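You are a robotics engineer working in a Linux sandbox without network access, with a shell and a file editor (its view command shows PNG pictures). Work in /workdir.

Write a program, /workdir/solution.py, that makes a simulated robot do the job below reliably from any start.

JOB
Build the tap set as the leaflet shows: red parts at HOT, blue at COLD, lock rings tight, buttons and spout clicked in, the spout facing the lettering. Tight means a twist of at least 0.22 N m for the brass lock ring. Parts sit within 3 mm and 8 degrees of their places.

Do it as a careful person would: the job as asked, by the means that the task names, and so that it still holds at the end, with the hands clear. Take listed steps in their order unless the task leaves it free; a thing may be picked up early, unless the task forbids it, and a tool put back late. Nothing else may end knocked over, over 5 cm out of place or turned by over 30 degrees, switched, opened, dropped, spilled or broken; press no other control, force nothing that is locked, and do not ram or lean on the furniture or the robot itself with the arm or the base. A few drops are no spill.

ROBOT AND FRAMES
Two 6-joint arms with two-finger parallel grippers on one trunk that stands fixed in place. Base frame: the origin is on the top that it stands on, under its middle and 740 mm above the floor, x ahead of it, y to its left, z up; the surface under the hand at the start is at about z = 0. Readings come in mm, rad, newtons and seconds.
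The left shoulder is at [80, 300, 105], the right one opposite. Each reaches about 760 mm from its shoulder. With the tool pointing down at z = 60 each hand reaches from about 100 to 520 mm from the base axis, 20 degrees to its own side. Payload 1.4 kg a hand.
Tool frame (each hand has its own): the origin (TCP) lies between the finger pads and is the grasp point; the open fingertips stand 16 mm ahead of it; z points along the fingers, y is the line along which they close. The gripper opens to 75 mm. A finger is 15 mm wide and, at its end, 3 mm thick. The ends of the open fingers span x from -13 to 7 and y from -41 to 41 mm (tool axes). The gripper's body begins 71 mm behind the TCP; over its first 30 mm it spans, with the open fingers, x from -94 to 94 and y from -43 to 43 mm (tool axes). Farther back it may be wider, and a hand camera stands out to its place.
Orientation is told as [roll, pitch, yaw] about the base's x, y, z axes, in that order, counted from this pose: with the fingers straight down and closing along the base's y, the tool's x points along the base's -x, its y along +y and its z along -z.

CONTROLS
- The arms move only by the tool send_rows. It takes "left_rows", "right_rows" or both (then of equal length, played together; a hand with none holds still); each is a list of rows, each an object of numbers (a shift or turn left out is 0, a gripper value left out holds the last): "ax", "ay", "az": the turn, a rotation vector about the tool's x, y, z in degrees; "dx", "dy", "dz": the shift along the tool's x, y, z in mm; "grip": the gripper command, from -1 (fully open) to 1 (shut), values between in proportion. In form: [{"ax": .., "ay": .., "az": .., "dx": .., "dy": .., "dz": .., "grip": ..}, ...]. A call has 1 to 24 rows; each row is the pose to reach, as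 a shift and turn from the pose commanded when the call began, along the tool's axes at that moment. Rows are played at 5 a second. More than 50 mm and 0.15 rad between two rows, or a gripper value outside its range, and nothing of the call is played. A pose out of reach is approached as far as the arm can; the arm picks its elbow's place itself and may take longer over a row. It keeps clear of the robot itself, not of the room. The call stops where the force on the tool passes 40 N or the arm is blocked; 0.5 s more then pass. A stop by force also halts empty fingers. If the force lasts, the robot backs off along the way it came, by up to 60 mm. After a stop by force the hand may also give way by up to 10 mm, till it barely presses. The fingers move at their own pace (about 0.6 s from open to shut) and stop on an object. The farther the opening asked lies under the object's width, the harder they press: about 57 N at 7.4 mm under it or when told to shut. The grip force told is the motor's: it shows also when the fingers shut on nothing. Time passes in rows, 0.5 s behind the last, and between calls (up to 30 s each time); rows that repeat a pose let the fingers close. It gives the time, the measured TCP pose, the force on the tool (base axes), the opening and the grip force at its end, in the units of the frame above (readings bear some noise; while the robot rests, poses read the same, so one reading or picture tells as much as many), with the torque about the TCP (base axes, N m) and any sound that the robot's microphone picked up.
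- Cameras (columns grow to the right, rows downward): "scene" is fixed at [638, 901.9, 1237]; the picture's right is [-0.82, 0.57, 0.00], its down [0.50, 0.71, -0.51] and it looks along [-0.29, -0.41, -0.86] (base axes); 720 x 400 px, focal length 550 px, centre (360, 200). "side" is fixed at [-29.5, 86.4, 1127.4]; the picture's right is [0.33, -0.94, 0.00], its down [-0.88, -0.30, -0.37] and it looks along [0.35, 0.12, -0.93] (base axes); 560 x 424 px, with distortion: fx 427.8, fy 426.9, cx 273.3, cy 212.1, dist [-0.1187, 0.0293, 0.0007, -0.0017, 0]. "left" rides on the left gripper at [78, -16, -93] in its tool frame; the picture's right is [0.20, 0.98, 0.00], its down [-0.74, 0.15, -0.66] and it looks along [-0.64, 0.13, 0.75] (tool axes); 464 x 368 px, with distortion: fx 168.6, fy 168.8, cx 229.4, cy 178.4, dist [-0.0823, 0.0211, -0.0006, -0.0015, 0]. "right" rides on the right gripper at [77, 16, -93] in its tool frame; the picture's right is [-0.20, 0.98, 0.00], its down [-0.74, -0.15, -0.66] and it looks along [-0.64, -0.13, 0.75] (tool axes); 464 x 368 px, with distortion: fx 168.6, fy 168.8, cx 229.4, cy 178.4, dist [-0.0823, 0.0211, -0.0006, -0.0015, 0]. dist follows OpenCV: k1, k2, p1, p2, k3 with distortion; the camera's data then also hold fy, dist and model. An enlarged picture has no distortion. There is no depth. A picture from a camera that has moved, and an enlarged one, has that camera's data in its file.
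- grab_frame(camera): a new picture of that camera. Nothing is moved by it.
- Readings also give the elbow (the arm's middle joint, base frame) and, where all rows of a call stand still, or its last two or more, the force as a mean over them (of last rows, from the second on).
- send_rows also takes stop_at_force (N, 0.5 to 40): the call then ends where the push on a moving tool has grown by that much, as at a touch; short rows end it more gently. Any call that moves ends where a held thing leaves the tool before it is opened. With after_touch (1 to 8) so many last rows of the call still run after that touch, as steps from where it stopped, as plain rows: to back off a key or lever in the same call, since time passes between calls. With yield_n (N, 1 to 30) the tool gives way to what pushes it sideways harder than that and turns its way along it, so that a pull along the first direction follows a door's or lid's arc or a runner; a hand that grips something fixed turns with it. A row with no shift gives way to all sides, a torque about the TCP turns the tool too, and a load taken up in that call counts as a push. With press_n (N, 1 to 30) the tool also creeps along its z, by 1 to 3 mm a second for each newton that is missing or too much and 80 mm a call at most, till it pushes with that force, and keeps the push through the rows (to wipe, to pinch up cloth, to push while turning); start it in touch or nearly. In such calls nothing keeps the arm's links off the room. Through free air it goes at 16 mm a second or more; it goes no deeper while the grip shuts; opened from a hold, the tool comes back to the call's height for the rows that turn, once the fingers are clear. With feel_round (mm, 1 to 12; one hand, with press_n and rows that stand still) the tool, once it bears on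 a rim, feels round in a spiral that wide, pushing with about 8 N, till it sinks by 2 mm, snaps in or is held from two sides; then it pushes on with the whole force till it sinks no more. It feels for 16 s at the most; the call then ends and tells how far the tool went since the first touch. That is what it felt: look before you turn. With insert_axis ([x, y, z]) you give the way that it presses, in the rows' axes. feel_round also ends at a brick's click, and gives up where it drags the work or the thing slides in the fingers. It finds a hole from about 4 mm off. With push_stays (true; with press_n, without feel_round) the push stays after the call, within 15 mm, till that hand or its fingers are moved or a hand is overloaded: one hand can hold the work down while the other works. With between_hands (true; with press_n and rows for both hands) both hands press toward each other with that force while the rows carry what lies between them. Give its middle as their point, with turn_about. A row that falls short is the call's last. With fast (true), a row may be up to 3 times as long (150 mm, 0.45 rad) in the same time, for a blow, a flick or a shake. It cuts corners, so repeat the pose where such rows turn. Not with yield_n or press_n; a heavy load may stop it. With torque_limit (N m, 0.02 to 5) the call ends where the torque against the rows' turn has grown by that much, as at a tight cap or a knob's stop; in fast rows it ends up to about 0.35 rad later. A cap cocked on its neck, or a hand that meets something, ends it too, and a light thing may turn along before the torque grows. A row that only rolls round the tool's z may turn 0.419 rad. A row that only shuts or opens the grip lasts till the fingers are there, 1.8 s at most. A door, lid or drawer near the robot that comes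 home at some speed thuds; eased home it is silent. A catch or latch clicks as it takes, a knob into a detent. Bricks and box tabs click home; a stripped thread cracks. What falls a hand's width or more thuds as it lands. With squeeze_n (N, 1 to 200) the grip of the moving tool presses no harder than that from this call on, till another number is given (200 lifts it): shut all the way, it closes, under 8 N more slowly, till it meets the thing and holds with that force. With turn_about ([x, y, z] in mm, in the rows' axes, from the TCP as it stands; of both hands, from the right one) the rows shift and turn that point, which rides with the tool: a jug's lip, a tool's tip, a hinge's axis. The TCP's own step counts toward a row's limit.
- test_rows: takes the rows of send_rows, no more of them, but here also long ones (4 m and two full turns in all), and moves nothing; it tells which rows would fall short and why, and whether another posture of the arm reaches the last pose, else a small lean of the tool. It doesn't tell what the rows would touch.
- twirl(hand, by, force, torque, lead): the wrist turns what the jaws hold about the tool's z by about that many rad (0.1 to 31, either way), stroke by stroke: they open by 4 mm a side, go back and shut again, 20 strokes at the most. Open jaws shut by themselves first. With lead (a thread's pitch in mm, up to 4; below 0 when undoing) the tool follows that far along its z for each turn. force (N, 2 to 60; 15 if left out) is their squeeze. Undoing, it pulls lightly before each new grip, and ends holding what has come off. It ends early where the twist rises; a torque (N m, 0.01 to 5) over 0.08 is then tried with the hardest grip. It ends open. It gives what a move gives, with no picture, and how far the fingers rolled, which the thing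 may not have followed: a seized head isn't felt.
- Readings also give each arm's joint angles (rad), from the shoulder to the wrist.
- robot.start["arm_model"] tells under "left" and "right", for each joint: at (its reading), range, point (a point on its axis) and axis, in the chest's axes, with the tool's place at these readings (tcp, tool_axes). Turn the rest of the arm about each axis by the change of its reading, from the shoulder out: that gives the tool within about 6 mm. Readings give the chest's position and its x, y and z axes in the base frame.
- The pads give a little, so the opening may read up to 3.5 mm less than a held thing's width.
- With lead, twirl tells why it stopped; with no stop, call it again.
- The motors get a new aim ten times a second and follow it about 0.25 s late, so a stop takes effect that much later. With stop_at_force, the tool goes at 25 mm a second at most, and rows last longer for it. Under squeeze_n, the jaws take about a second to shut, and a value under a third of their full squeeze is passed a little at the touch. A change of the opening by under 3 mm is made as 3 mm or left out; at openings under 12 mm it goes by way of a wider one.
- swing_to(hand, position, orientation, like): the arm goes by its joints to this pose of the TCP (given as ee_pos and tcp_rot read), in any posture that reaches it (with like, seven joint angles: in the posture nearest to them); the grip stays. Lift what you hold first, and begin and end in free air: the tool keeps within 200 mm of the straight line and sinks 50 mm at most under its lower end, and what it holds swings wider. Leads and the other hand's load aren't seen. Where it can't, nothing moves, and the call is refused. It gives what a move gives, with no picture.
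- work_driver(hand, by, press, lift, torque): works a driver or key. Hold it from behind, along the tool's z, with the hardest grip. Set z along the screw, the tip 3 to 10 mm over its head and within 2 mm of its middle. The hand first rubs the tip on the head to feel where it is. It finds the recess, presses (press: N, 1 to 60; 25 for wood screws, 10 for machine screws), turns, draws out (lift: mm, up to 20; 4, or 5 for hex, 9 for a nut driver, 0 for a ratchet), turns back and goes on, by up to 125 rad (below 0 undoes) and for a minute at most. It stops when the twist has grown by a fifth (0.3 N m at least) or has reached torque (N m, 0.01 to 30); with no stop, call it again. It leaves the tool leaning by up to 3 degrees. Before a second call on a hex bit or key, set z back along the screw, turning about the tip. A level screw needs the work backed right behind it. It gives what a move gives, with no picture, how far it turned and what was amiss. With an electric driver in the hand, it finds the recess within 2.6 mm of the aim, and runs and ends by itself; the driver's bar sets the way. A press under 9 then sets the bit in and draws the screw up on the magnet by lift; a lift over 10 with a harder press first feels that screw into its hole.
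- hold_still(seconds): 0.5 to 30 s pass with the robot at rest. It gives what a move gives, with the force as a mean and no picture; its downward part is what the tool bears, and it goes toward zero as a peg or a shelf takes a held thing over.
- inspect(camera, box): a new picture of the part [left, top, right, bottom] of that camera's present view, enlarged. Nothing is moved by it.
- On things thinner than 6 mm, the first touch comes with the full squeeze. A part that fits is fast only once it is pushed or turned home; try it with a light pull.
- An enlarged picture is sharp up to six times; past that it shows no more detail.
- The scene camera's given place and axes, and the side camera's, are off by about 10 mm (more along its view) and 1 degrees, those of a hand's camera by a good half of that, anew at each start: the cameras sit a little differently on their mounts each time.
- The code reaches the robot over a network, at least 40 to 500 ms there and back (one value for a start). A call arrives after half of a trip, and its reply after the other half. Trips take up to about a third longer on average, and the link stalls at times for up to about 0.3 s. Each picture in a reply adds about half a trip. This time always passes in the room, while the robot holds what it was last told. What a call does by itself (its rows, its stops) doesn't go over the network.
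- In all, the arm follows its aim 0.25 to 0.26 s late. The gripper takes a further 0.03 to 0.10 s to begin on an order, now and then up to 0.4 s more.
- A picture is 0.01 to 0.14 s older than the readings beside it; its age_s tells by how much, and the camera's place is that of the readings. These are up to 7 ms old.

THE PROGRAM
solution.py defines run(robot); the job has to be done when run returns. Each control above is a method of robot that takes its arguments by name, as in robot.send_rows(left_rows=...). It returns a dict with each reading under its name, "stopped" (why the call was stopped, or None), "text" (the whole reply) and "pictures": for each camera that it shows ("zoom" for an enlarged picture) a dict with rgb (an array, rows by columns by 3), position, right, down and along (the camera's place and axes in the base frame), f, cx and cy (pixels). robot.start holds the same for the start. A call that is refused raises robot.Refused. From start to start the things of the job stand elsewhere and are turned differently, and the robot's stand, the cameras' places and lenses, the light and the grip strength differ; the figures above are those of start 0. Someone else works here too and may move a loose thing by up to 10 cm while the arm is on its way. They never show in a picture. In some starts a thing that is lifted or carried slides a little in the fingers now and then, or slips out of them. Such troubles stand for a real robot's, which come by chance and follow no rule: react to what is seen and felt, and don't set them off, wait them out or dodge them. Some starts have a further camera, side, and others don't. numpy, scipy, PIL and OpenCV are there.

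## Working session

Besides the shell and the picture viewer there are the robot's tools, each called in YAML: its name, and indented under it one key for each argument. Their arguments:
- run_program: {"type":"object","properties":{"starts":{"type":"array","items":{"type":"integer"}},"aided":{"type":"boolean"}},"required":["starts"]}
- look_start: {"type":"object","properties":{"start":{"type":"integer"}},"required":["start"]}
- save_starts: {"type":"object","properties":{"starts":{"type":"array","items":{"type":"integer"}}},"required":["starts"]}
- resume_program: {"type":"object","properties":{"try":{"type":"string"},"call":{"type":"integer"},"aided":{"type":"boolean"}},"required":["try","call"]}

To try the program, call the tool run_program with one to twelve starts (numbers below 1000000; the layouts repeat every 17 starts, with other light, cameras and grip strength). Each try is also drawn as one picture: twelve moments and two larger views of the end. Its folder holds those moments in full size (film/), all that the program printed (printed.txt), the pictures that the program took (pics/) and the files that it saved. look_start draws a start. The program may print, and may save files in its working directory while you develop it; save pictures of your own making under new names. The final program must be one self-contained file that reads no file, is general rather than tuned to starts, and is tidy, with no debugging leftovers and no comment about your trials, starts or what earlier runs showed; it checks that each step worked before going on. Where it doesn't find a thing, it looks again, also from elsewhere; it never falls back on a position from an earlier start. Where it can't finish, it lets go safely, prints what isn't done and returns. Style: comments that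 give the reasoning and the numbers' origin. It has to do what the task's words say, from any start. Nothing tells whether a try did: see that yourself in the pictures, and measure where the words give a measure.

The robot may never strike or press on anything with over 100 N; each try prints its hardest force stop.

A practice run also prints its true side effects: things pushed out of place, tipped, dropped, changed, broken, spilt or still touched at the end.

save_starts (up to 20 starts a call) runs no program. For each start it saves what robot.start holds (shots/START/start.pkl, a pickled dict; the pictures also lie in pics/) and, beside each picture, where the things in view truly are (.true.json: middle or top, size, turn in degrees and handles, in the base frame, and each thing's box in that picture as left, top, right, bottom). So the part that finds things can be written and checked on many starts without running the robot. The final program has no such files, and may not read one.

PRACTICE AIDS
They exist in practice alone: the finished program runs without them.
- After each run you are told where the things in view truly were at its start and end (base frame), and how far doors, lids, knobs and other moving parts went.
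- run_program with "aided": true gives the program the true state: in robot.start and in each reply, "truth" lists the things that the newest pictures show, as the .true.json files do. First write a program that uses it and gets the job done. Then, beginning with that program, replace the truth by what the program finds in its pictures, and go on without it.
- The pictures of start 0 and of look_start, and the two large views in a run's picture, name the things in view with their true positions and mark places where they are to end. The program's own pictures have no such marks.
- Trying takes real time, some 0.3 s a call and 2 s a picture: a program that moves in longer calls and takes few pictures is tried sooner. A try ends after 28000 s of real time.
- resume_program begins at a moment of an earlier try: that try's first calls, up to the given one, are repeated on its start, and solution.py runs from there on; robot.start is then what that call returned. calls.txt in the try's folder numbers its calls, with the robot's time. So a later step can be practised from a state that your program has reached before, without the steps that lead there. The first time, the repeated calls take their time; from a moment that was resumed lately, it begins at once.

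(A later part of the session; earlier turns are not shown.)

```bash
cd /workdir && ls && wc -l src/*.py && cat solution.py && cat src/a_core.py
```

```text
dev
pics
runs
shots
solution.py
src
start0
tru.py
view
  417 src/a_core.py
   99 src/b_shapes.py
  133 src/b_things.py
  158 src/c_fit.py
   51 src/d_colour.py
  100 src/e_room.py
   74 src/f_calib.py
  114 src/f_search.py
  141 src/g_bench.py
  250 src/h_find.py
  313 src/i_work.py
 1850 total
import sys; sys.path.insert(0,'/workdir/dev')
from devlog import *
class J(Dev,Fitter): pass
@guarded
def run(robot):
    j=J(robot); j.begin(); j.search(14)
    j.log('END',[k.name for k in j.missing()],time.process_time())
    pickle.dump((j.deck,[(t.kind.name,t.pose) for t in j.things]),open('found.pkl','wb'))
import functools
import itertools

import cv2
import numpy as np
from scipy.optimize import least_squares
from scipy.spatial.transform import Rotation

# ----------------------------------------------------------------------------------------------
# Poses: 4 x 4 matrices, in mm. Most helpers also take stacks of them.
# ----------------------------------------------------------------------------------------------

DOWN = np.diag([-1.0, 1.0, -1.0, 1.0])      # the tool at roll = pitch = yaw = 0


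def shift(x=0.0, y=0.0, z=0.0):
    x, y, z = np.broadcast_arrays(x, y, z)
    T = np.tile(np.eye(4), x.shape + (1, 1))
    T[..., 0, 3], T[..., 1, 3], T[..., 2, 3] = x, y, z
    return T


def turn(axis, degrees):
    a = np.radians(degrees)
    i, j = {'x': (1, 2), 'y': (2, 0), 'z': (0, 1)}[axis]
    T = np.tile(np.eye(4), np.shape(a) + (1, 1))
    T[..., i, i] = T[..., j, j] = np.cos(a)
    T[..., j, i], T[..., i, j] = np.sin(a), -np.sin(a)
    return T


def step(v):
    """The pose for a shift v[:3] in mm and a rotation vector v[3:] in degrees."""
    v = np.asarray(v, float)
    T = shift(v[..., 0], v[..., 1], v[..., 2])
    T[..., :3, :3] = Rotation.from_rotvec(v[..., 3:].reshape(-1, 3), degrees=True).as_matrix().reshape(v.shape[:-1] + (3, 3))
    return T


def gap(A, B):
    """The step that leads from A to B, along A's axes."""
    D = inv(A) @ B
    return np.concatenate([D[..., :3, 3], Rotation.from_matrix(D[..., :3, :3]).as_rotvec(degrees=True)], axis=-1)


def lever(B):
    """The matrix that turns a small step of a pose A into the step of the pose A @ B."""
    return np.array([gap(B, step(v) @ B) for v in 0.01 * np.eye(6)]).T / 0.01


def carry(T, points):
    return np.asarray(points, float) @ np.swapaxes(T[..., :3, :3], -1, -2) + (
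        T[..., None, :3, 3] if T.ndim > 2 else T[:3, 3])


def unit(v):
    return v / (norm(v, axis=-1, keepdims=True) + 1e-12)


def heading(v):
    return np.degrees(np.arctan2(v[..., 1], v[..., 0]))


def wrap(degrees, period=360.0):
    return (degrees + period / 2) % period - period / 2


def angle(a, b):
    return np.degrees(np.arccos(np.clip(np.sum(unit(a) * unit(b), axis=-1), -1, 1)))


def line(A, B, stride=25.0, twist=6.0):
    """Poses on the straight way from A (left out) to B, at most stride mm or twist degrees apart."""
    d = gap(A, B)
    n = int(max(1, np.ceil(norm(d[:3]) / stride), np.ceil(norm(d[3:]) / twist)))
    return np.array([A @ step(d * k / n) for k in range(1, n + 1)])


def tool_at(point, facing, lean=0.0):
    """The tool with its fingers leaning from straight down toward the heading 'facing'."""
    point = np.asarray(point, float)
    return shift(*np.moveaxis(point, -1, 0)) @ turn('z', facing) @ turn('y', -np.asarray(lean)) @ DOWN


inv = np.linalg.inv
norm = np.linalg.norm
UP = np.array([0.0, 0.0, 1.0])


class Trouble(Exception):
    """A step did not work; the text says what was seen or felt."""


class Stopped(Trouble):
    """The robot ended a move early."""


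# ----------------------------------------------------------------------------------------------
# Pictures
# ----------------------------------------------------------------------------------------------

def camera_pose(picture):
    T = shift(*picture['position'])
    T[:3, :3] = Rotation.from_matrix(np.c_[picture['right'], picture['down'], picture['along']]).as_matrix()
    return T


class View:
    """A picture. That of a hand's camera keeps the arm's reading, so its place follows the calibration."""

    def __init__(self, picture, arm=None):
        self.rgb = picture['rgb']
        self.size = np.array(self.rgb.shape[1::-1])
        self.focal = np.array([picture['f'], picture.get('fy', picture['f'])])
        self.centre = np.array([picture['cx'], picture['cy']])
        self.dist = np.array(picture.get('dist', np.zeros(5)), float)
        self.arm, self.pose = arm, camera_pose(picture)
        if arm:
            self.read = self.pose @ inv(arm.told_mount)
            self.opening = arm.opening
            self.update()

    def update(self):
        self.hand = self.arm.true_pose(self.read)
        self.pose = self.hand @ self.arm.mount

    @property
    def eye(self):
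        return self.pose[:3, 3]

    def project(self, points):
        """Pixels of points in the base frame; far outside the picture for those out of view."""
        X = (points - self.eye) @ self.pose[:3, :3]
        xy = X[..., :2] / np.maximum(X[..., 2:], 1e-3)
        r2 = np.sum(xy * xy, axis=-1, keepdims=True)
        xy = np.where(r2 < 6.0, xy, 50.0)       # the lens formula folds back beyond the field of view
        if self.dist.any():
            k1, k2, p1, p2, k3 = self.dist
            r2, x, y = np.minimum(r2, 6.0), xy[..., :1], xy[..., 1:]
            xy = xy * (1 + r2 * (k1 + r2 * (k2 + r2 * k3))) + np.concatenate(
                [2 * p1 * x * y + p2 * (r2 + 2 * x * x), p1 * (r2 + 2 * y * y) + 2 * p2 * x * y], axis=-1)
        return xy * self.focal + self.centre

    def inside(self, pixels, border=3):
        return np.all((pixels >= border) & (pixels <= self.size - 1 - border), axis=-1)

    def rays(self, pixels):
        pixels = np.asarray(pixels, float)
        xy = ((pixels - self.centre) / self.focal).reshape(-1, 1, 2)
        if self.dist.any():
            xy = cv2.undistortPointsIter(xy, np.eye(3), self.dist, None, None, (cv2.TERM_CRITERIA_COUNT, 20, 0))
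        d = np.c_[xy.reshape(-1, 2), np.ones(len(xy))] @ self.pose[:3, :3].T
        return unit(d).reshape(pixels.shape[:-1] + (3,))

    def on_ray(self, rays, z):
        return self.eye + rays * ((z - self.eye[2]) / np.minimum(rays[..., 2], -1e-3))[..., None]

    def at_height(self, pixels, z):
        return self.on_ray(self.rays(pixels), z)

    def own(self):
        """The hand's own parts in this view, as (shape, pose)."""
        return hand_parts(self.hand, self.opening)

    def scale(self, point):
        """Pixels a millimetre at this point."""
        return self.focal[0] / max((point - self.eye) @ self.pose[:3, 2], 10.0)


# ----------------------------------------------------------------------------------------------
# The arms
# ----------------------------------------------------------------------------------------------

# Measured on the arms: how far each joint trails its aim (degrees), and its stiffness (N m a degree).
FRICTION = np.array([0.2, 0.33, 0.25, 0.28, 0.25, 0.25])
STIFFNESS = np.radians([80, 80, 80, 10, 10, 10])


def as_row(values):
    return dict(zip(('dx', 'dy', 'dz', 'ax', 'ay', 'az'), map(float, values)))


class Link:
    """The robot, with the newest of all its readings and all sounds that it has heard."""

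    def __init__(self, robot):
        self.robot, self.readings, self.sounds = robot, dict(robot.start), ''

    def call(self, control, **arguments):
        reply = getattr(self.robot, control)(**arguments)
        self.readings.update(reply)
        self.sounds += ' %s' % reply['heard'] if reply.get('heard') else ''
        return reply


class Arm:
    """Kinematics, calibration and moves of one arm. Poses are true ones unless they are called 'read'.

    Joint angles, in degrees, are: heading, shoulder, elbow, wrist pitch, wrist swing, wrist roll.
    """

    def __init__(self, link, name):
        self.link, self.name = link, name
        start = link.robot.start
        model = start['arm_model'][name]
        used = [i for i, (low, high) in enumerate(model['range']) if high > low]
        points = np.array(model['point'])[used] + start['chest position']
        axes = unit(np.array(model['axis'])[used])
        tool = shift(*(np.array(model['tcp']) + start['chest position']))
        tool[:3, :3] = Rotation.from_matrix(np.array(model['tool_axes']).T).as_matrix()
        # The last two axes meet in the wrist's centre, so the joints can be solved in closed form.
        wrist = points[4] + axes[4] * ((points[5] - points[4]) @ axes[4])
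        self.base = np.r_[points[0][:2], points[1][2]]
        self.shoulder = norm(points[1] - self.base)
        self.links = [norm(points[2] - points[1]), norm(points[3] - points[2]), norm(wrist - points[3])]
        self.wrist = carry(inv(tool), wrist)
        at = self.joints(tool)
        sense = np.sign(np.sum(self.chain(at)[2] * axes, axis=1))
        room = np.degrees(np.array(model['range'])[used] - np.array(model['at'])[used, None])
        self.limits = np.sort(at[:, None] + sense[:, None] * room, axis=1)
        self.side = np.sign(self.base[1])
        self.first, self.command, self.sag = self.read, self.read, np.zeros(6)
        self.load = self.held = None      # the thing in the fingers, and its pose in the tool's frame
        self.told_mount = inv(self.read) @ camera_pose(start['pictures'][name])
        self.set_errors(np.zeros(21))

    # -- kinematics

    def chain(self, q):
        """The tool's pose, and a point on each joint's axis and that axis."""
        q = np.moveaxis(np.asarray(q, float), -1, 0)
        frames = [shift(*self.base) @ turn('z', q[0])]
        frames.append(frames[-1] @ shift(x=self.shoulder) @ turn('y', q[1]))
        frames.append(frames[-1] @ shift(z=self.links[0]) @ turn('y', q[2]))
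        frames.append(frames[-1] @ shift(z=self.links[1]) @ turn('y', q[3]))
        frames.append(frames[-1] @ shift(z=self.links[2]) @ turn('x', q[4]))
        frames.append(frames[-1] @ turn('z', q[5]))
        points = np.stack([f[..., :3, 3] for f in frames], axis=-2)
        axes = np.stack([f[..., :3, k] for f, k in zip(frames, (2, 1, 1, 1, 0, 2))], axis=-2)
        return frames[-1] @ shift(*-self.wrist), points, axes

    def joints(self, T):
        """The joint angles for a pose, elbow up; NaN beyond the arm's length."""
        centre = T[..., :3, :3] @ self.wrist + T[..., :3, 3] - self.base
        first = heading(centre)
        R = turn('z', -first) @ T
        pitch = np.arctan2(R[..., 0, 2], R[..., 2, 2]) % (2 * np.pi)
        swing = -np.arcsin(np.clip(R[..., 1, 2], -1, 1))
        roll = np.arctan2(R[..., 1, 0], R[..., 1, 1])
        upper, fore, hand = self.links
        out = norm(centre[..., :2], axis=-1) - self.shoulder - hand * np.sin(pitch)
        high = centre[..., 2] - hand * np.cos(pitch)
        with np.errstate(invalid='ignore'):
            elbow = np.arccos((out ** 2 + high ** 2 - upper ** 2 - fore ** 2) / (2 * upper * fore))
        shoulder = np.arctan2(out, high) - np.arctan2(fore * np.sin(elbow), upper + fore * np.cos(elbow))
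        rest = np.degrees([shoulder, elbow, pitch - shoulder - elbow, swing, roll])
        return np.stack([first, *rest], axis=-1)

    def room(self, T):
        """Degrees that the motor nearest to its end has left in this true pose; below 0 out of reach."""
        q = self.motors(T)
        return np.nan_to_num(np.minimum(q - self.limits[:, 0], self.limits[:, 1] - q).min(axis=-1), nan=-90.0)

    # -- calibration

    def set_errors(self, errors):
        """Six of the camera's mount, the six motors' zeros, the give of four joints, five of the arm's foot."""
        self.errors = errors
        self.mount = self.told_mount @ step(errors[:6])
        self.foot = shift(*self.base[:2]) @ step(np.r_[errors[16:], 0]) @ shift(*-self.base[:2])

    def joint_errors(self, q):
        # A joint gives in proportion to the weight's lever about it. The masses (kg) of upper arm,
        # forearm, wrist and gripper are rough: their scale goes into the fitted give (degrees a N m).
        tool, points, axes = self.chain(q)
        masses = ((1.2, (points[..., 1, :] + points[..., 2, :]) / 2, 2), (1.0, (points[..., 2, :] + points[..., 3, :]) / 2, 3),
                  (0.4, points[..., 4, :], 4), (0.9, points[..., 5, :] + 70 * tool[..., :3, 2], 6))
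        torque = np.zeros(np.shape(q))
        for kg, centre, carried_by in masses:
            lever = np.cross(centre[..., None, :] - points, -UP)
            torque += kg * 9.81e-3 * np.sum(lever * axes, axis=-1) * (np.arange(6) < carried_by)
        return self.errors[6:12] + np.r_[0, self.errors[12:16], 0] * torque

    def true_pose(self, read):
        q = self.joints(read)
        return self.foot @ self.chain(q + self.joint_errors(q))[0]

    def motors(self, true):
        """The angles that the motors read in this true pose."""
        q = self.joints(inv(self.foot) @ true)
        return q - self.joint_errors(q - self.joint_errors(q))

    # -- readings

    @property
    def read(self):
        readings = self.link.readings
        T = shift(*readings[self.name + '_ee_pos'])
        T[:3, :3] = Rotation.from_euler('xyz', readings[self.name + '_tcp_rot']).as_matrix()
        return T @ DOWN

    @property
    def pose(self):
        return self.true_pose(self.read)

    @property
    def opening(self):
        return self.link.readings[self.name + '_opening']

    def lens(self, pose=None):
        """A view for working out pixels only: that of the camera with the hand in this pose."""
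        view = View(self.link.robot.start['pictures'][self.name])
        view.pose = (self.pose if pose is None else pose) @ self.mount
        return view

    def look(self):
        return View(self.link.call('grab_frame', camera=self.name)['pictures'][self.name], self)

    def zoom(self, box):
        reply = self.link.call('inspect', camera=self.name, box=[int(round(v)) for v in np.clip(box, 0, np.tile(self.lens().size, 2))])
        return View(reply['pictures']['zoom'], self)

    # -- moves

    def play(self, goals, rest=0, **options):
        """Command these read poses, in as many rows as they need, and rest some rows at the last."""
        reads = [self.command]
        for T in goals:
            reads.extend(line(reads[-1], T, 45.0, 8.2))      # a row may be 50 mm and 8.6 degrees long
        reads += reads[-1:] * rest
        for first in range(1, len(reads), 24):
            part = reads[first:first + 24]
            rows = [as_row(gap(self.command, T)) for T in part]
            reply = self.link.call('send_rows', **{self.name + '_rows': rows}, **options)
            self.command = part[-1]
            if reply['stopped'] or any('out of reach' in key for key in reply):
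                self.command = self.read
                raise Stopped('the %s arm stopped: %s' % (self.name, reply['stopped'] or 'out of reach'))

    def allows(self, poses):
        """Whether the robot would let the hand go through these true poses; it knows its own body best."""
        rows = [as_row(gap(self.command, T)) for T in self.chain(self.motors(np.asarray(poses)))[0]]
        return 'fall short' not in self.link.robot.test_rows(**{self.name + '_rows': rows})['text']

    def aim(self, angles, **options):
        limited = np.clip(angles, *(self.limits + [0.5, -0.5]).T)
        self.play(self.chain(limited)[0], **options)

    def follow(self, poses, rest=2):
        """Go through true poses, then let the soft joints come to rest for some rows."""
        self.aim(self.motors(np.asarray(poses)) + self.sag, rest=rest)

    def settle(self, goal, within=0.8, tries=3):
        """Come to rest close to a true pose, in free air. A sway that dies away leaves each joint in
        the middle of its friction; what is left then is the arm's sag, which later aims allow for."""
        q = self.motors(goal)
        sways = np.multiply.outer([1, -0.85, 0.7, -0.55, 0.4, -0.25, 0, 0], 2.2 * FRICTION)
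        for _ in range(tries):
            self.aim(q + self.sag + sways)
            self.sag = np.clip(self.sag + 0.6 * (q - self.joints(self.read)), -1.5, 1.5)
            if norm(gap(self.pose, goal)[:3]) < within:
                break

    def glide(self, poses, push=0.0, point=None, **options):
        """Follow true poses closely: each joint is aimed ahead by its friction. With a push (N, straight
        down through the point) each is also aimed as far beyond as that force will bend it back."""
        q = self.motors(np.asarray(poses))
        ahead = FRICTION * np.tanh(np.diff(q, axis=0, prepend=[self.joints(self.read)]) / 0.15)
        tool, points, axes = self.chain(q[-1])
        at = tool[:3, 3] if point is None else carry(inv(self.foot), point)
        bend = np.sum(np.cross(at - points, -UP) * axes, axis=-1) / 1000 / STIFFNESS
        aims = q + self.sag + ahead + np.multiply.outer(np.broadcast_to(push, len(q)), bend)
        return self.aim([*aims, aims[-1]], **options)

    def reach(self, goal, within=0.9):
        """Go straight to a true pose near things, where there is no room to sway."""
        self.glide(line(self.pose, goal, 8.0, 4.0))
        for _ in range(4):
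            if not within < norm(gap(self.pose, goal)[:3]) < 10:      # farther off, something is in the way
                break
            self.sag = np.clip(self.sag + 0.3 * (self.motors(goal) - self.joints(self.read)), -1.5, 1.5)
            self.glide([goal])

    def anchor(self):
        """Make the commanded pose known again after a stop, by commanding the pose that is read."""
        readings, read = self.link.readings, self.read
        try:
            self.link.call('swing_to', hand=self.name, position=readings[self.name + '_ee_pos'],
                           orientation=readings[self.name + '_tcp_rot'], like=readings[self.name + '_joint angles'])
        except self.link.robot.Refused:
            pass
        self.command = read

    def joint_way(self, A, B, stride=35.0):
        """Poses from A to B with all joints turning evenly, which stays within their ranges."""
        a, b = self.joints(A), self.joints(B)
        coarse = self.chain(np.linspace(a, b, 6))[0]
        length = sum(max(norm(d[:3]) / stride, norm(d[3:]) / 7.0) for d in map(gap, coarse[:-1], coarse[1:]))
        return self.chain(np.linspace(a, b, int(length) + 2)[1:])[0]

    def set_grip(self, opening, **options):
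        row = {'grip': float(np.clip(1 - 2 * opening / 75.0, -1, 1))}
        return self.link.call('send_rows', **{self.name + '_rows': [row, row]}, **options)

    def around(self, facing, reach, z, lean, roll=0.0):
        """A pose given from this arm's base; headings count toward the arm's own side."""
        a = np.radians(facing * self.side)
        point = np.stack([self.base[0] + reach * np.cos(a), self.base[1] + reach * np.sin(a), z + 0 * a], axis=-1)
        return tool_at(point, facing * self.side, lean) @ turn('z', roll)

    def limbs(self):
        """The upper arm and the forearm, as (shape, pose)."""
        _, points, axes = self.chain(self.joints(self.read))
        ways = unit(points[2:4] - points[1:3])
        frames = shift(*points[1:3].T)
        frames[:, :3, :3] = np.stack([np.cross(axes[1:3], ways), axes[1:3], ways], axis=-1)
        return [(LIMB, frame) for frame in frames]
```

```bash
cd /workdir && cat src/b_shapes.py src/b_things.py
```

```text
# ----------------------------------------------------------------------------------------------
# Shapes
# ----------------------------------------------------------------------------------------------

TABLE, CREAM, WOOD, BRASS, GOLD, CHROME, RED, BLUE, DARK = range(9)


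class Shape:
    """A surface of quadrilaterals, made of skins. A skin is a stack of rings of corners, each ring
    counterclockwise seen from the next, with the material of each band between two rings."""

    def __init__(self, *skins):
        self.skins = skins
        quads, materials, ends, sides = [], [], [], []
        for rings, paint in skins:
            after = np.roll(rings, -1, axis=1)
            index = sum(map(len, quads)) + np.arange(rings[1:, :, 0].size).reshape(len(rings) - 1, -1)
            quads.append(np.stack([rings[:-1], after[:-1], after[1:], rings[1:]], axis=2).reshape(-1, 4, 3))
            materials.append(np.repeat(np.broadcast_to(paint, len(index)), index.shape[1]))
            ends += [np.stack(pair, axis=2).reshape(-1, 2, 3) for pair in ((rings[1:-1], after[1:-1]), (rings[:-1], rings[1:]))]
            sides += [np.stack(pair, axis=2).reshape(-1, 2) for pair in ((index[:-1], index[1:]), (np.roll(index, 1, axis=1), index))]
        self.quads, self.materials, self.ends, self.sides = map(np.concatenate, (quads, materials, ends, sides))
        across = np.cross(self.quads[:, 2] - self.quads[:, 0], self.quads[:, 3] - self.quads[:, 1])
        self.areas, self.normals, self.middles = norm(across, axis=1) / 2, unit(across), self.quads.mean(axis=1)
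        one, other = self.sides.T
        self.sharp = (angle(self.normals[one], self.normals[other]) > 28) | (self.materials[one] != self.materials[other])
        self.sharp &= (self.materials[one] != DARK) | (self.materials[other] != DARK)      # these creases do not show
        corners = self.quads.reshape(-1, 3)
        self.low, self.high = corners.min(axis=0), corners.max(axis=0)
        self.middle, self.radius = (self.low + self.high) / 2, norm(self.high - self.low) / 2

    def __add__(self, other):
        return Shape(*self.skins, *other.skins)

    def moved(self, T):
        order = 1 if np.linalg.det(T) > 0 else -1
        return Shape(*((carry(T, rings[:, ::order]), paint) for rings, paint in self.skins))

    def facing(self, eye):
        return np.sum((eye - self.middles) * self.normals, axis=1) > 0

    def hides(self, eye, points):
        """Which points lie behind the surface, seen from the eye."""
        hidden = np.zeros(len(points), bool)
        rays = points - eye
        rays = rays - 0.6 * unit(rays)      # a point must not be hidden by the face that it lies on
        near = norm(np.cross(unit(rays), self.middle - eye), axis=1) < self.radius
        quads = self.quads[self.facing(eye)] - eye
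        if near.any() and len(quads):
            # A ray meets a face where it is a sum of the rays to its corners with no negative share.
            walls = np.cross(np.roll(quads, -1, axis=1), quads)
            within = np.all(walls.astype(np.float32) @ rays[near].T.astype(np.float32) >= 0, axis=1)
            normals = self.normals[self.facing(eye)]
            behind = normals @ rays[near].T < np.sum(normals * quads.mean(axis=1), axis=1)[:, None]
            hidden[near] = np.any(within & behind, axis=0)
        return hidden

    def edges(self, eye, spacing):
        """Marks on the outline and the creases in sight: the number of the edge and the place along it."""
        front = self.facing(eye)[self.sides]
        chosen = np.flatnonzero((front[:, 0] != front[:, 1]) | (front[:, 0] & self.sharp))
        a, b = np.moveaxis(self.ends[chosen], 1, 0)
        lengths = norm(np.cross(b - a, unit(a - eye)), axis=1)
        total = np.cumsum(lengths)
        places = np.arange(spacing / 2, total[-1], spacing)
        k = np.searchsorted(total, places)
        numbers, along = chosen[k], 1 - (total[k] - places) / lengths[k]
        seen = ~self.hides(eye, self.marks(numbers, along)[0])
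        return numbers[seen], along[seen]

    def marks(self, numbers, along):
        a, b = np.moveaxis(self.ends[numbers], 1, 0)
        return a + (b - a) * along[:, None], unit(b - a)

    def scatter(self, count):
        """Points spread evenly over the surface, with the number of the face that each lies on."""
        total = np.cumsum(self.areas)
        faces = np.searchsorted(total, (np.arange(count) + 0.5) * total[-1] / count)
        u, v = (np.arange(count)[:, None] * [0.7549, 0.5698] % 1).T[..., None]      # an even 2-D sequence
        a, b, c, d = np.moveaxis(self.quads[faces], 1, 0)
        return (a + (b - a) * u) * (1 - v) + (d + (c - d) * u) * v, faces


def lathe(outline, paint, corners=40):
    """A turned body, from its (radius, height) outline drawn upward on the outside."""
    a = np.arange(corners) * 2 * np.pi / corners
    r, z = np.array(outline, float).T[..., None]
    return Shape((np.stack([r * np.cos(a), r * np.sin(a), z + 0 * a], axis=-1), paint))


def prism(sections, paint):
    """A body with flat sides, from its (x from, x to, y from, y to, z) sections, closed at both ends."""
    rings = [[(x0, y0, z), (x1, y0, z), (x1, y1, z), (x0, y1, z)] for x0, x1, y0, y1, z in sections]
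    caps = [np.tile(np.mean(ring, axis=0), (4, 1)) for ring in (rings[0], rings[-1])]
    return Shape((np.array([caps[0], *rings, caps[1]], float), paint))


def block(x0, x1, y0, y1, z0, z1, paint):
    return prism([(x0, x1, y0, y1, z0), (x0, x1, y0, y1, z1)], paint)
# The finger's sections from its root to its tip, for the finger on the +y side with its pad at y = 0.
FINGER = [(-72, 9, 3.2, 29, -66), (-62, 7.8, 2.5, 22.6, -55), (-25.8, 7.4, -0.4, 6.3, -15.2), (-7.1, 7.7, -0.4, 1.75, 9.7),
          (-4, 5.5, -0.4, 1.7, 11.7)]
TIP = 14.0      # the fingers touch a table this far ahead of the TCP, a little beyond what is seen of them
MIRROR = np.diag([1.0, -1.0, 1.0, 1.0])
BODY = block(-92, 12, -43, 43, -130, -68, DARK)
CAMERA = block(55, 96, -35, 35, -125, -74, DARK)
WRIST = block(-90, 2, -45, 45, -215, -130, DARK)
LIMB = lathe([(0, -50), (55, -50), (55, 300), (0, 300)], DARK, 12)


@functools.lru_cache(64)
def fingers(opening, sections=5):
    finger = prism(FINGER[-sections:], DARK).moved(shift(y=opening / 2))
    return finger + finger.moved(MIRROR)


def hand_parts(hand, opening):
    return [(fingers(round(opening, 1)), hand), (BODY, hand)]


# The deck's frame: the origin on its top at the middle seat, x away from the lettering, y toward HOT.
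DECK_HEIGHT, SEAT_HEIGHT, SEAT_PITCH = 56.3, 13.0, 100.0
SEAT = lathe([(9.5, 0), (13.55, 0), (13.55, SEAT_HEIGHT), (9.5, SEAT_HEIGHT), (9.5, 0)], BRASS)
DECK = (block(-58.1, 49.5, -159.8, 159.8, -17.4, 0, CREAM) + block(-58.1, 49.5, -159.8, -142, -DECK_HEIGHT, -17.4, CREAM)
        + block(-58.1, 49.5, 142, 159.8, -DECK_HEIGHT, -17.4, CREAM)
        + SEAT.moved(shift(y=-SEAT_PITCH)) + SEAT + SEAT.moved(shift(y=SEAT_PITCH)))


def valve_shape(colour):
    body = [(0, 0), (8.1, 0), (8.9, 0.8), (8.9, 7.9), (8.9, 22), (12.5, 22), (12.5, 25), (7, 25), (7, 31.9), (5, 34), (5, 44), (0, 44)]
    return (lathe(body, [colour] * 3 + [BRASS] * 4 + [colour] * 2 + [BRASS] * 2, 32)
            + prism([(-3.5, 3.5, -3.5, 3.5, 44), (-3.5, 3.5, -3.5, 3.5, 63.8), (-2.6, 2.6, -2.6, 2.6, 66.3)], BRASS)
            + lathe([(2.6, 66.3), (2.6, 75.2), (1.8, 76), (0, 76)], BRASS, 16))


def handle_shape():
    shape = lathe([(5, 0), (10.1, 0), (10.1, 5), (13.8, 7.3), (16.6, 12.3), (16.7, 16.8), (14.8, 22.1), (9, 22.6), (6, 22.6)], GOLD, 32)
    shape += Shape((np.array([[(-k, -k, z), (k, -k, z), (k, k, z), (-k, k, z)] for k, z in ((6, 22.6), (3.75, 22.6), (3.75, 0), (6, 0))], float), GOLD))
    arm = lathe([(3.9, 13), (5.6, 24), (4.5, 27), (0, 28.3)], CHROME, 16).moved(shift(z=14.8) @ turn('y', 90))
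    return sum((arm.moved(turn('z', a)) for a in (0, 90, 180, 270)), shape)


SPOUT_RISE, SPOUT_BEND, SPOUT_ARC = 81.7, 39.5, 148.3


def along_spout(degrees):
    """The frame on the spout's tube this far round its bend, with z along the tube."""
    return shift(x=-SPOUT_BEND, z=SPOUT_RISE) @ turn('y', -np.asarray(degrees, float)) @ shift(x=SPOUT_BEND)


def spout_shape():
    foot = lathe([(0, 0), (7.7, 0), (8.9, 1.2), (8.9, 21), (16.3, 21), (16.3, 23), (10.5, 27), (10.5, SPOUT_RISE)], [BRASS] * 3 + [CHROME] * 4, 24)
    bend = Shape((carry(along_spout(np.linspace(0, SPOUT_ARC, 15)), carry(turn('z', np.arange(24) * 15), [(10.5, 0, 0)])[:, 0]), CHROME))
    return foot + bend + lathe([(10.5, 0), (12, 0), (12, 14.3), (0, 14.3)], GOLD, 24).moved(along_spout(SPOUT_ARC))


def across(z, turns=36):
    """Pinches across a part's axis at this height: frames whose y is the line along which fingers close."""
    return shift(z=z) @ turn('z', np.arange(turns) * 360 / turns)


class Kind:
    """A kind of thing. Its frame has the origin in the middle of its underside, and z up as it is fitted.

    period: the turn about z after which it looks the same, 0 for a round one.
    pinches: where it can be taken, as (frames, width, cost).
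    rests: the ways in which it lies still on a table, as (turn about x, turn about y).
    over, home: its height above the deck while it is aimed, and once it is fitted.
    """

    def __init__(self, name, shape, period, pinches=(), rests=((0, 0),), over=0.0, home=0.0):
        self.name, self.shape, self.period, self.pinches, self.over, self.home = name, shape, period, pinches, over, home
        self.rests = [self.grounded(turn('x', x) @ turn('y', y) @ shift(*-shape.middle)) for x, y in rests]
        self.turns = turn('z', np.arange(0, 360, period if 0 < period < 360 else 10))

    def grounded(self, pose):
        """This pose, raised or lowered till the thing touches the table."""
        return shift(z=-carry(pose, self.shape.quads)[..., 2].min()) @ pose

    def seen_resting(self, pose, eye, level):
        """This pose, moved along the line of sight, which a picture tells least, till it rests at this level."""
        way = carry(pose, self.shape.middle) - eye
        return shift(*way * (level + self.grounded(pose)[2, 3] - pose[2, 3]) / way[2]) @ pose

    def grips(self):
        """The tool's poses (in the part's frame) that take it at a pinch and touch it nowhere else,
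        with their widths and costs. The tips reach 2 to 11 mm past the pinch; a deep bite is safer."""
        pitch, bite = np.array(list(itertools.product(np.arange(-180, 180, 7.5), (2, 5, 8, 11)))).T
        points, found = cloud(self.shape, self.shape.radius / 12), []
        heights, backs, outsides = np.array([(z, x, y) for x, _, _, y, z in FINGER]).T
        for frames, width, cost in self.pinches:
            for frame in frames:
                tools = frame @ turn('y', -pitch) @ DOWN @ shift(z=bite - TIP)
                x, y, z = np.moveaxis(carry(inv(tools), points), -1, 0)
                beside = (np.abs(y) > width / 2 + 1) & (np.abs(y) < opening_for(width) / 2 + np.interp(z, heights, outsides) + 2)
                fouled = beside & (z < TIP + 1) & (x < 10) & (x > np.interp(z, heights, backs) - 2) | (z < heights[0] + 6)
                free = ~fouled.any(axis=1)
                found.append((tools[free], np.full(free.sum(), width), cost + 2.5 * (11 - bite[free])))
        return tuple(map(np.concatenate, zip(*found)))


def opening_for(width):
    return min(round(width + 16), 75)


# The valve's top pin ends 68 mm above the deck, so parts that go over it are aimed from a little higher.
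RED_VALVE, BLUE_VALVE = (Kind(name + ' valve', valve_shape(colour), 90, [(across(56, 4), 7, 0)], over=24, home=-8.3)
                         for name, colour in (('red', RED), ('blue', BLUE)))
RING = Kind('lock ring', lathe([(16, 0), (17.8, 0), (18, 15), (17, 16), (7.6, 16), (7.6, 13), (14, 13), (14, 0), (16, 0)], BRASS), 0,
            [(across(9), 36, 0)], over=76, home=9.2)
BELL = Kind('bell cover', lathe([(23, 0), (27, 0), (27, 2.9), (22.4, 5.9), (22.5, 22), (20.8, 27.5), (18.7, 32.3), (16.4, 35), (13.4, 36.7),
                                 (5.5, 38), (5.5, 35.5), (12, 34.5), (15, 32.8), (17, 30.5), (19.5, 24), (20, 0), (23, 0)], CHROME), 0, [(across(17), 45, 0)], over=76)
HANDLE = Kind('cross handle', handle_shape(), 90, [(across(15.5, 4), 56.6, 0)], over=76, home=38)
RED_BUTTON, BLUE_BUTTON = (Kind(name + ' button', lathe([(0, 0), (8.5, 0), (8.5, 11), (7.2, 12.5), (0, 12.5)], colour, 32), 0,
                                [(across(8), 17, 0)], over=76, home=60) for name, colour in (('red', RED), ('blue', BLUE)))
COLLAR = Kind('collar', lathe([(20, 0), (27, 0), (27, 8.9), (18.9, 14), (14.05, 14), (14.05, 0), (20, 0)], GOLD), 0, [(across(6.5), 54, 0)], over=36)
SPOUT = Kind('spout', spout_shape(), 360,
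             [(across(z, 24), 21, 0) for z in (55, 75)] + [(along_spout(a) @ across(0, 24), 21, a / 10) for a in range(15, 140, 20)],
             rests=((93, 0), (-93, 0)), over=26, home=-8)
BLOCK = Kind('block', block(-35, 35, -100, 100, 0, 26, WOOD), 180)
LEAFLET = Kind('leaflet', prism([(-210, 210, -96.5, 96, 0), (-210, 210, 90, 96.5, 265)], CREAM), 360)


class Thing:
    def __init__(self, kind, pose):
        self.kind, self.shape, self.pose, self.fitted = kind, kind.shape, pose, False
        self.bad_grips = []      # (arm, pose of the tool) that were refused or did not work

    @property
    def middle(self):
        return carry(self.pose, self.shape.middle)
```

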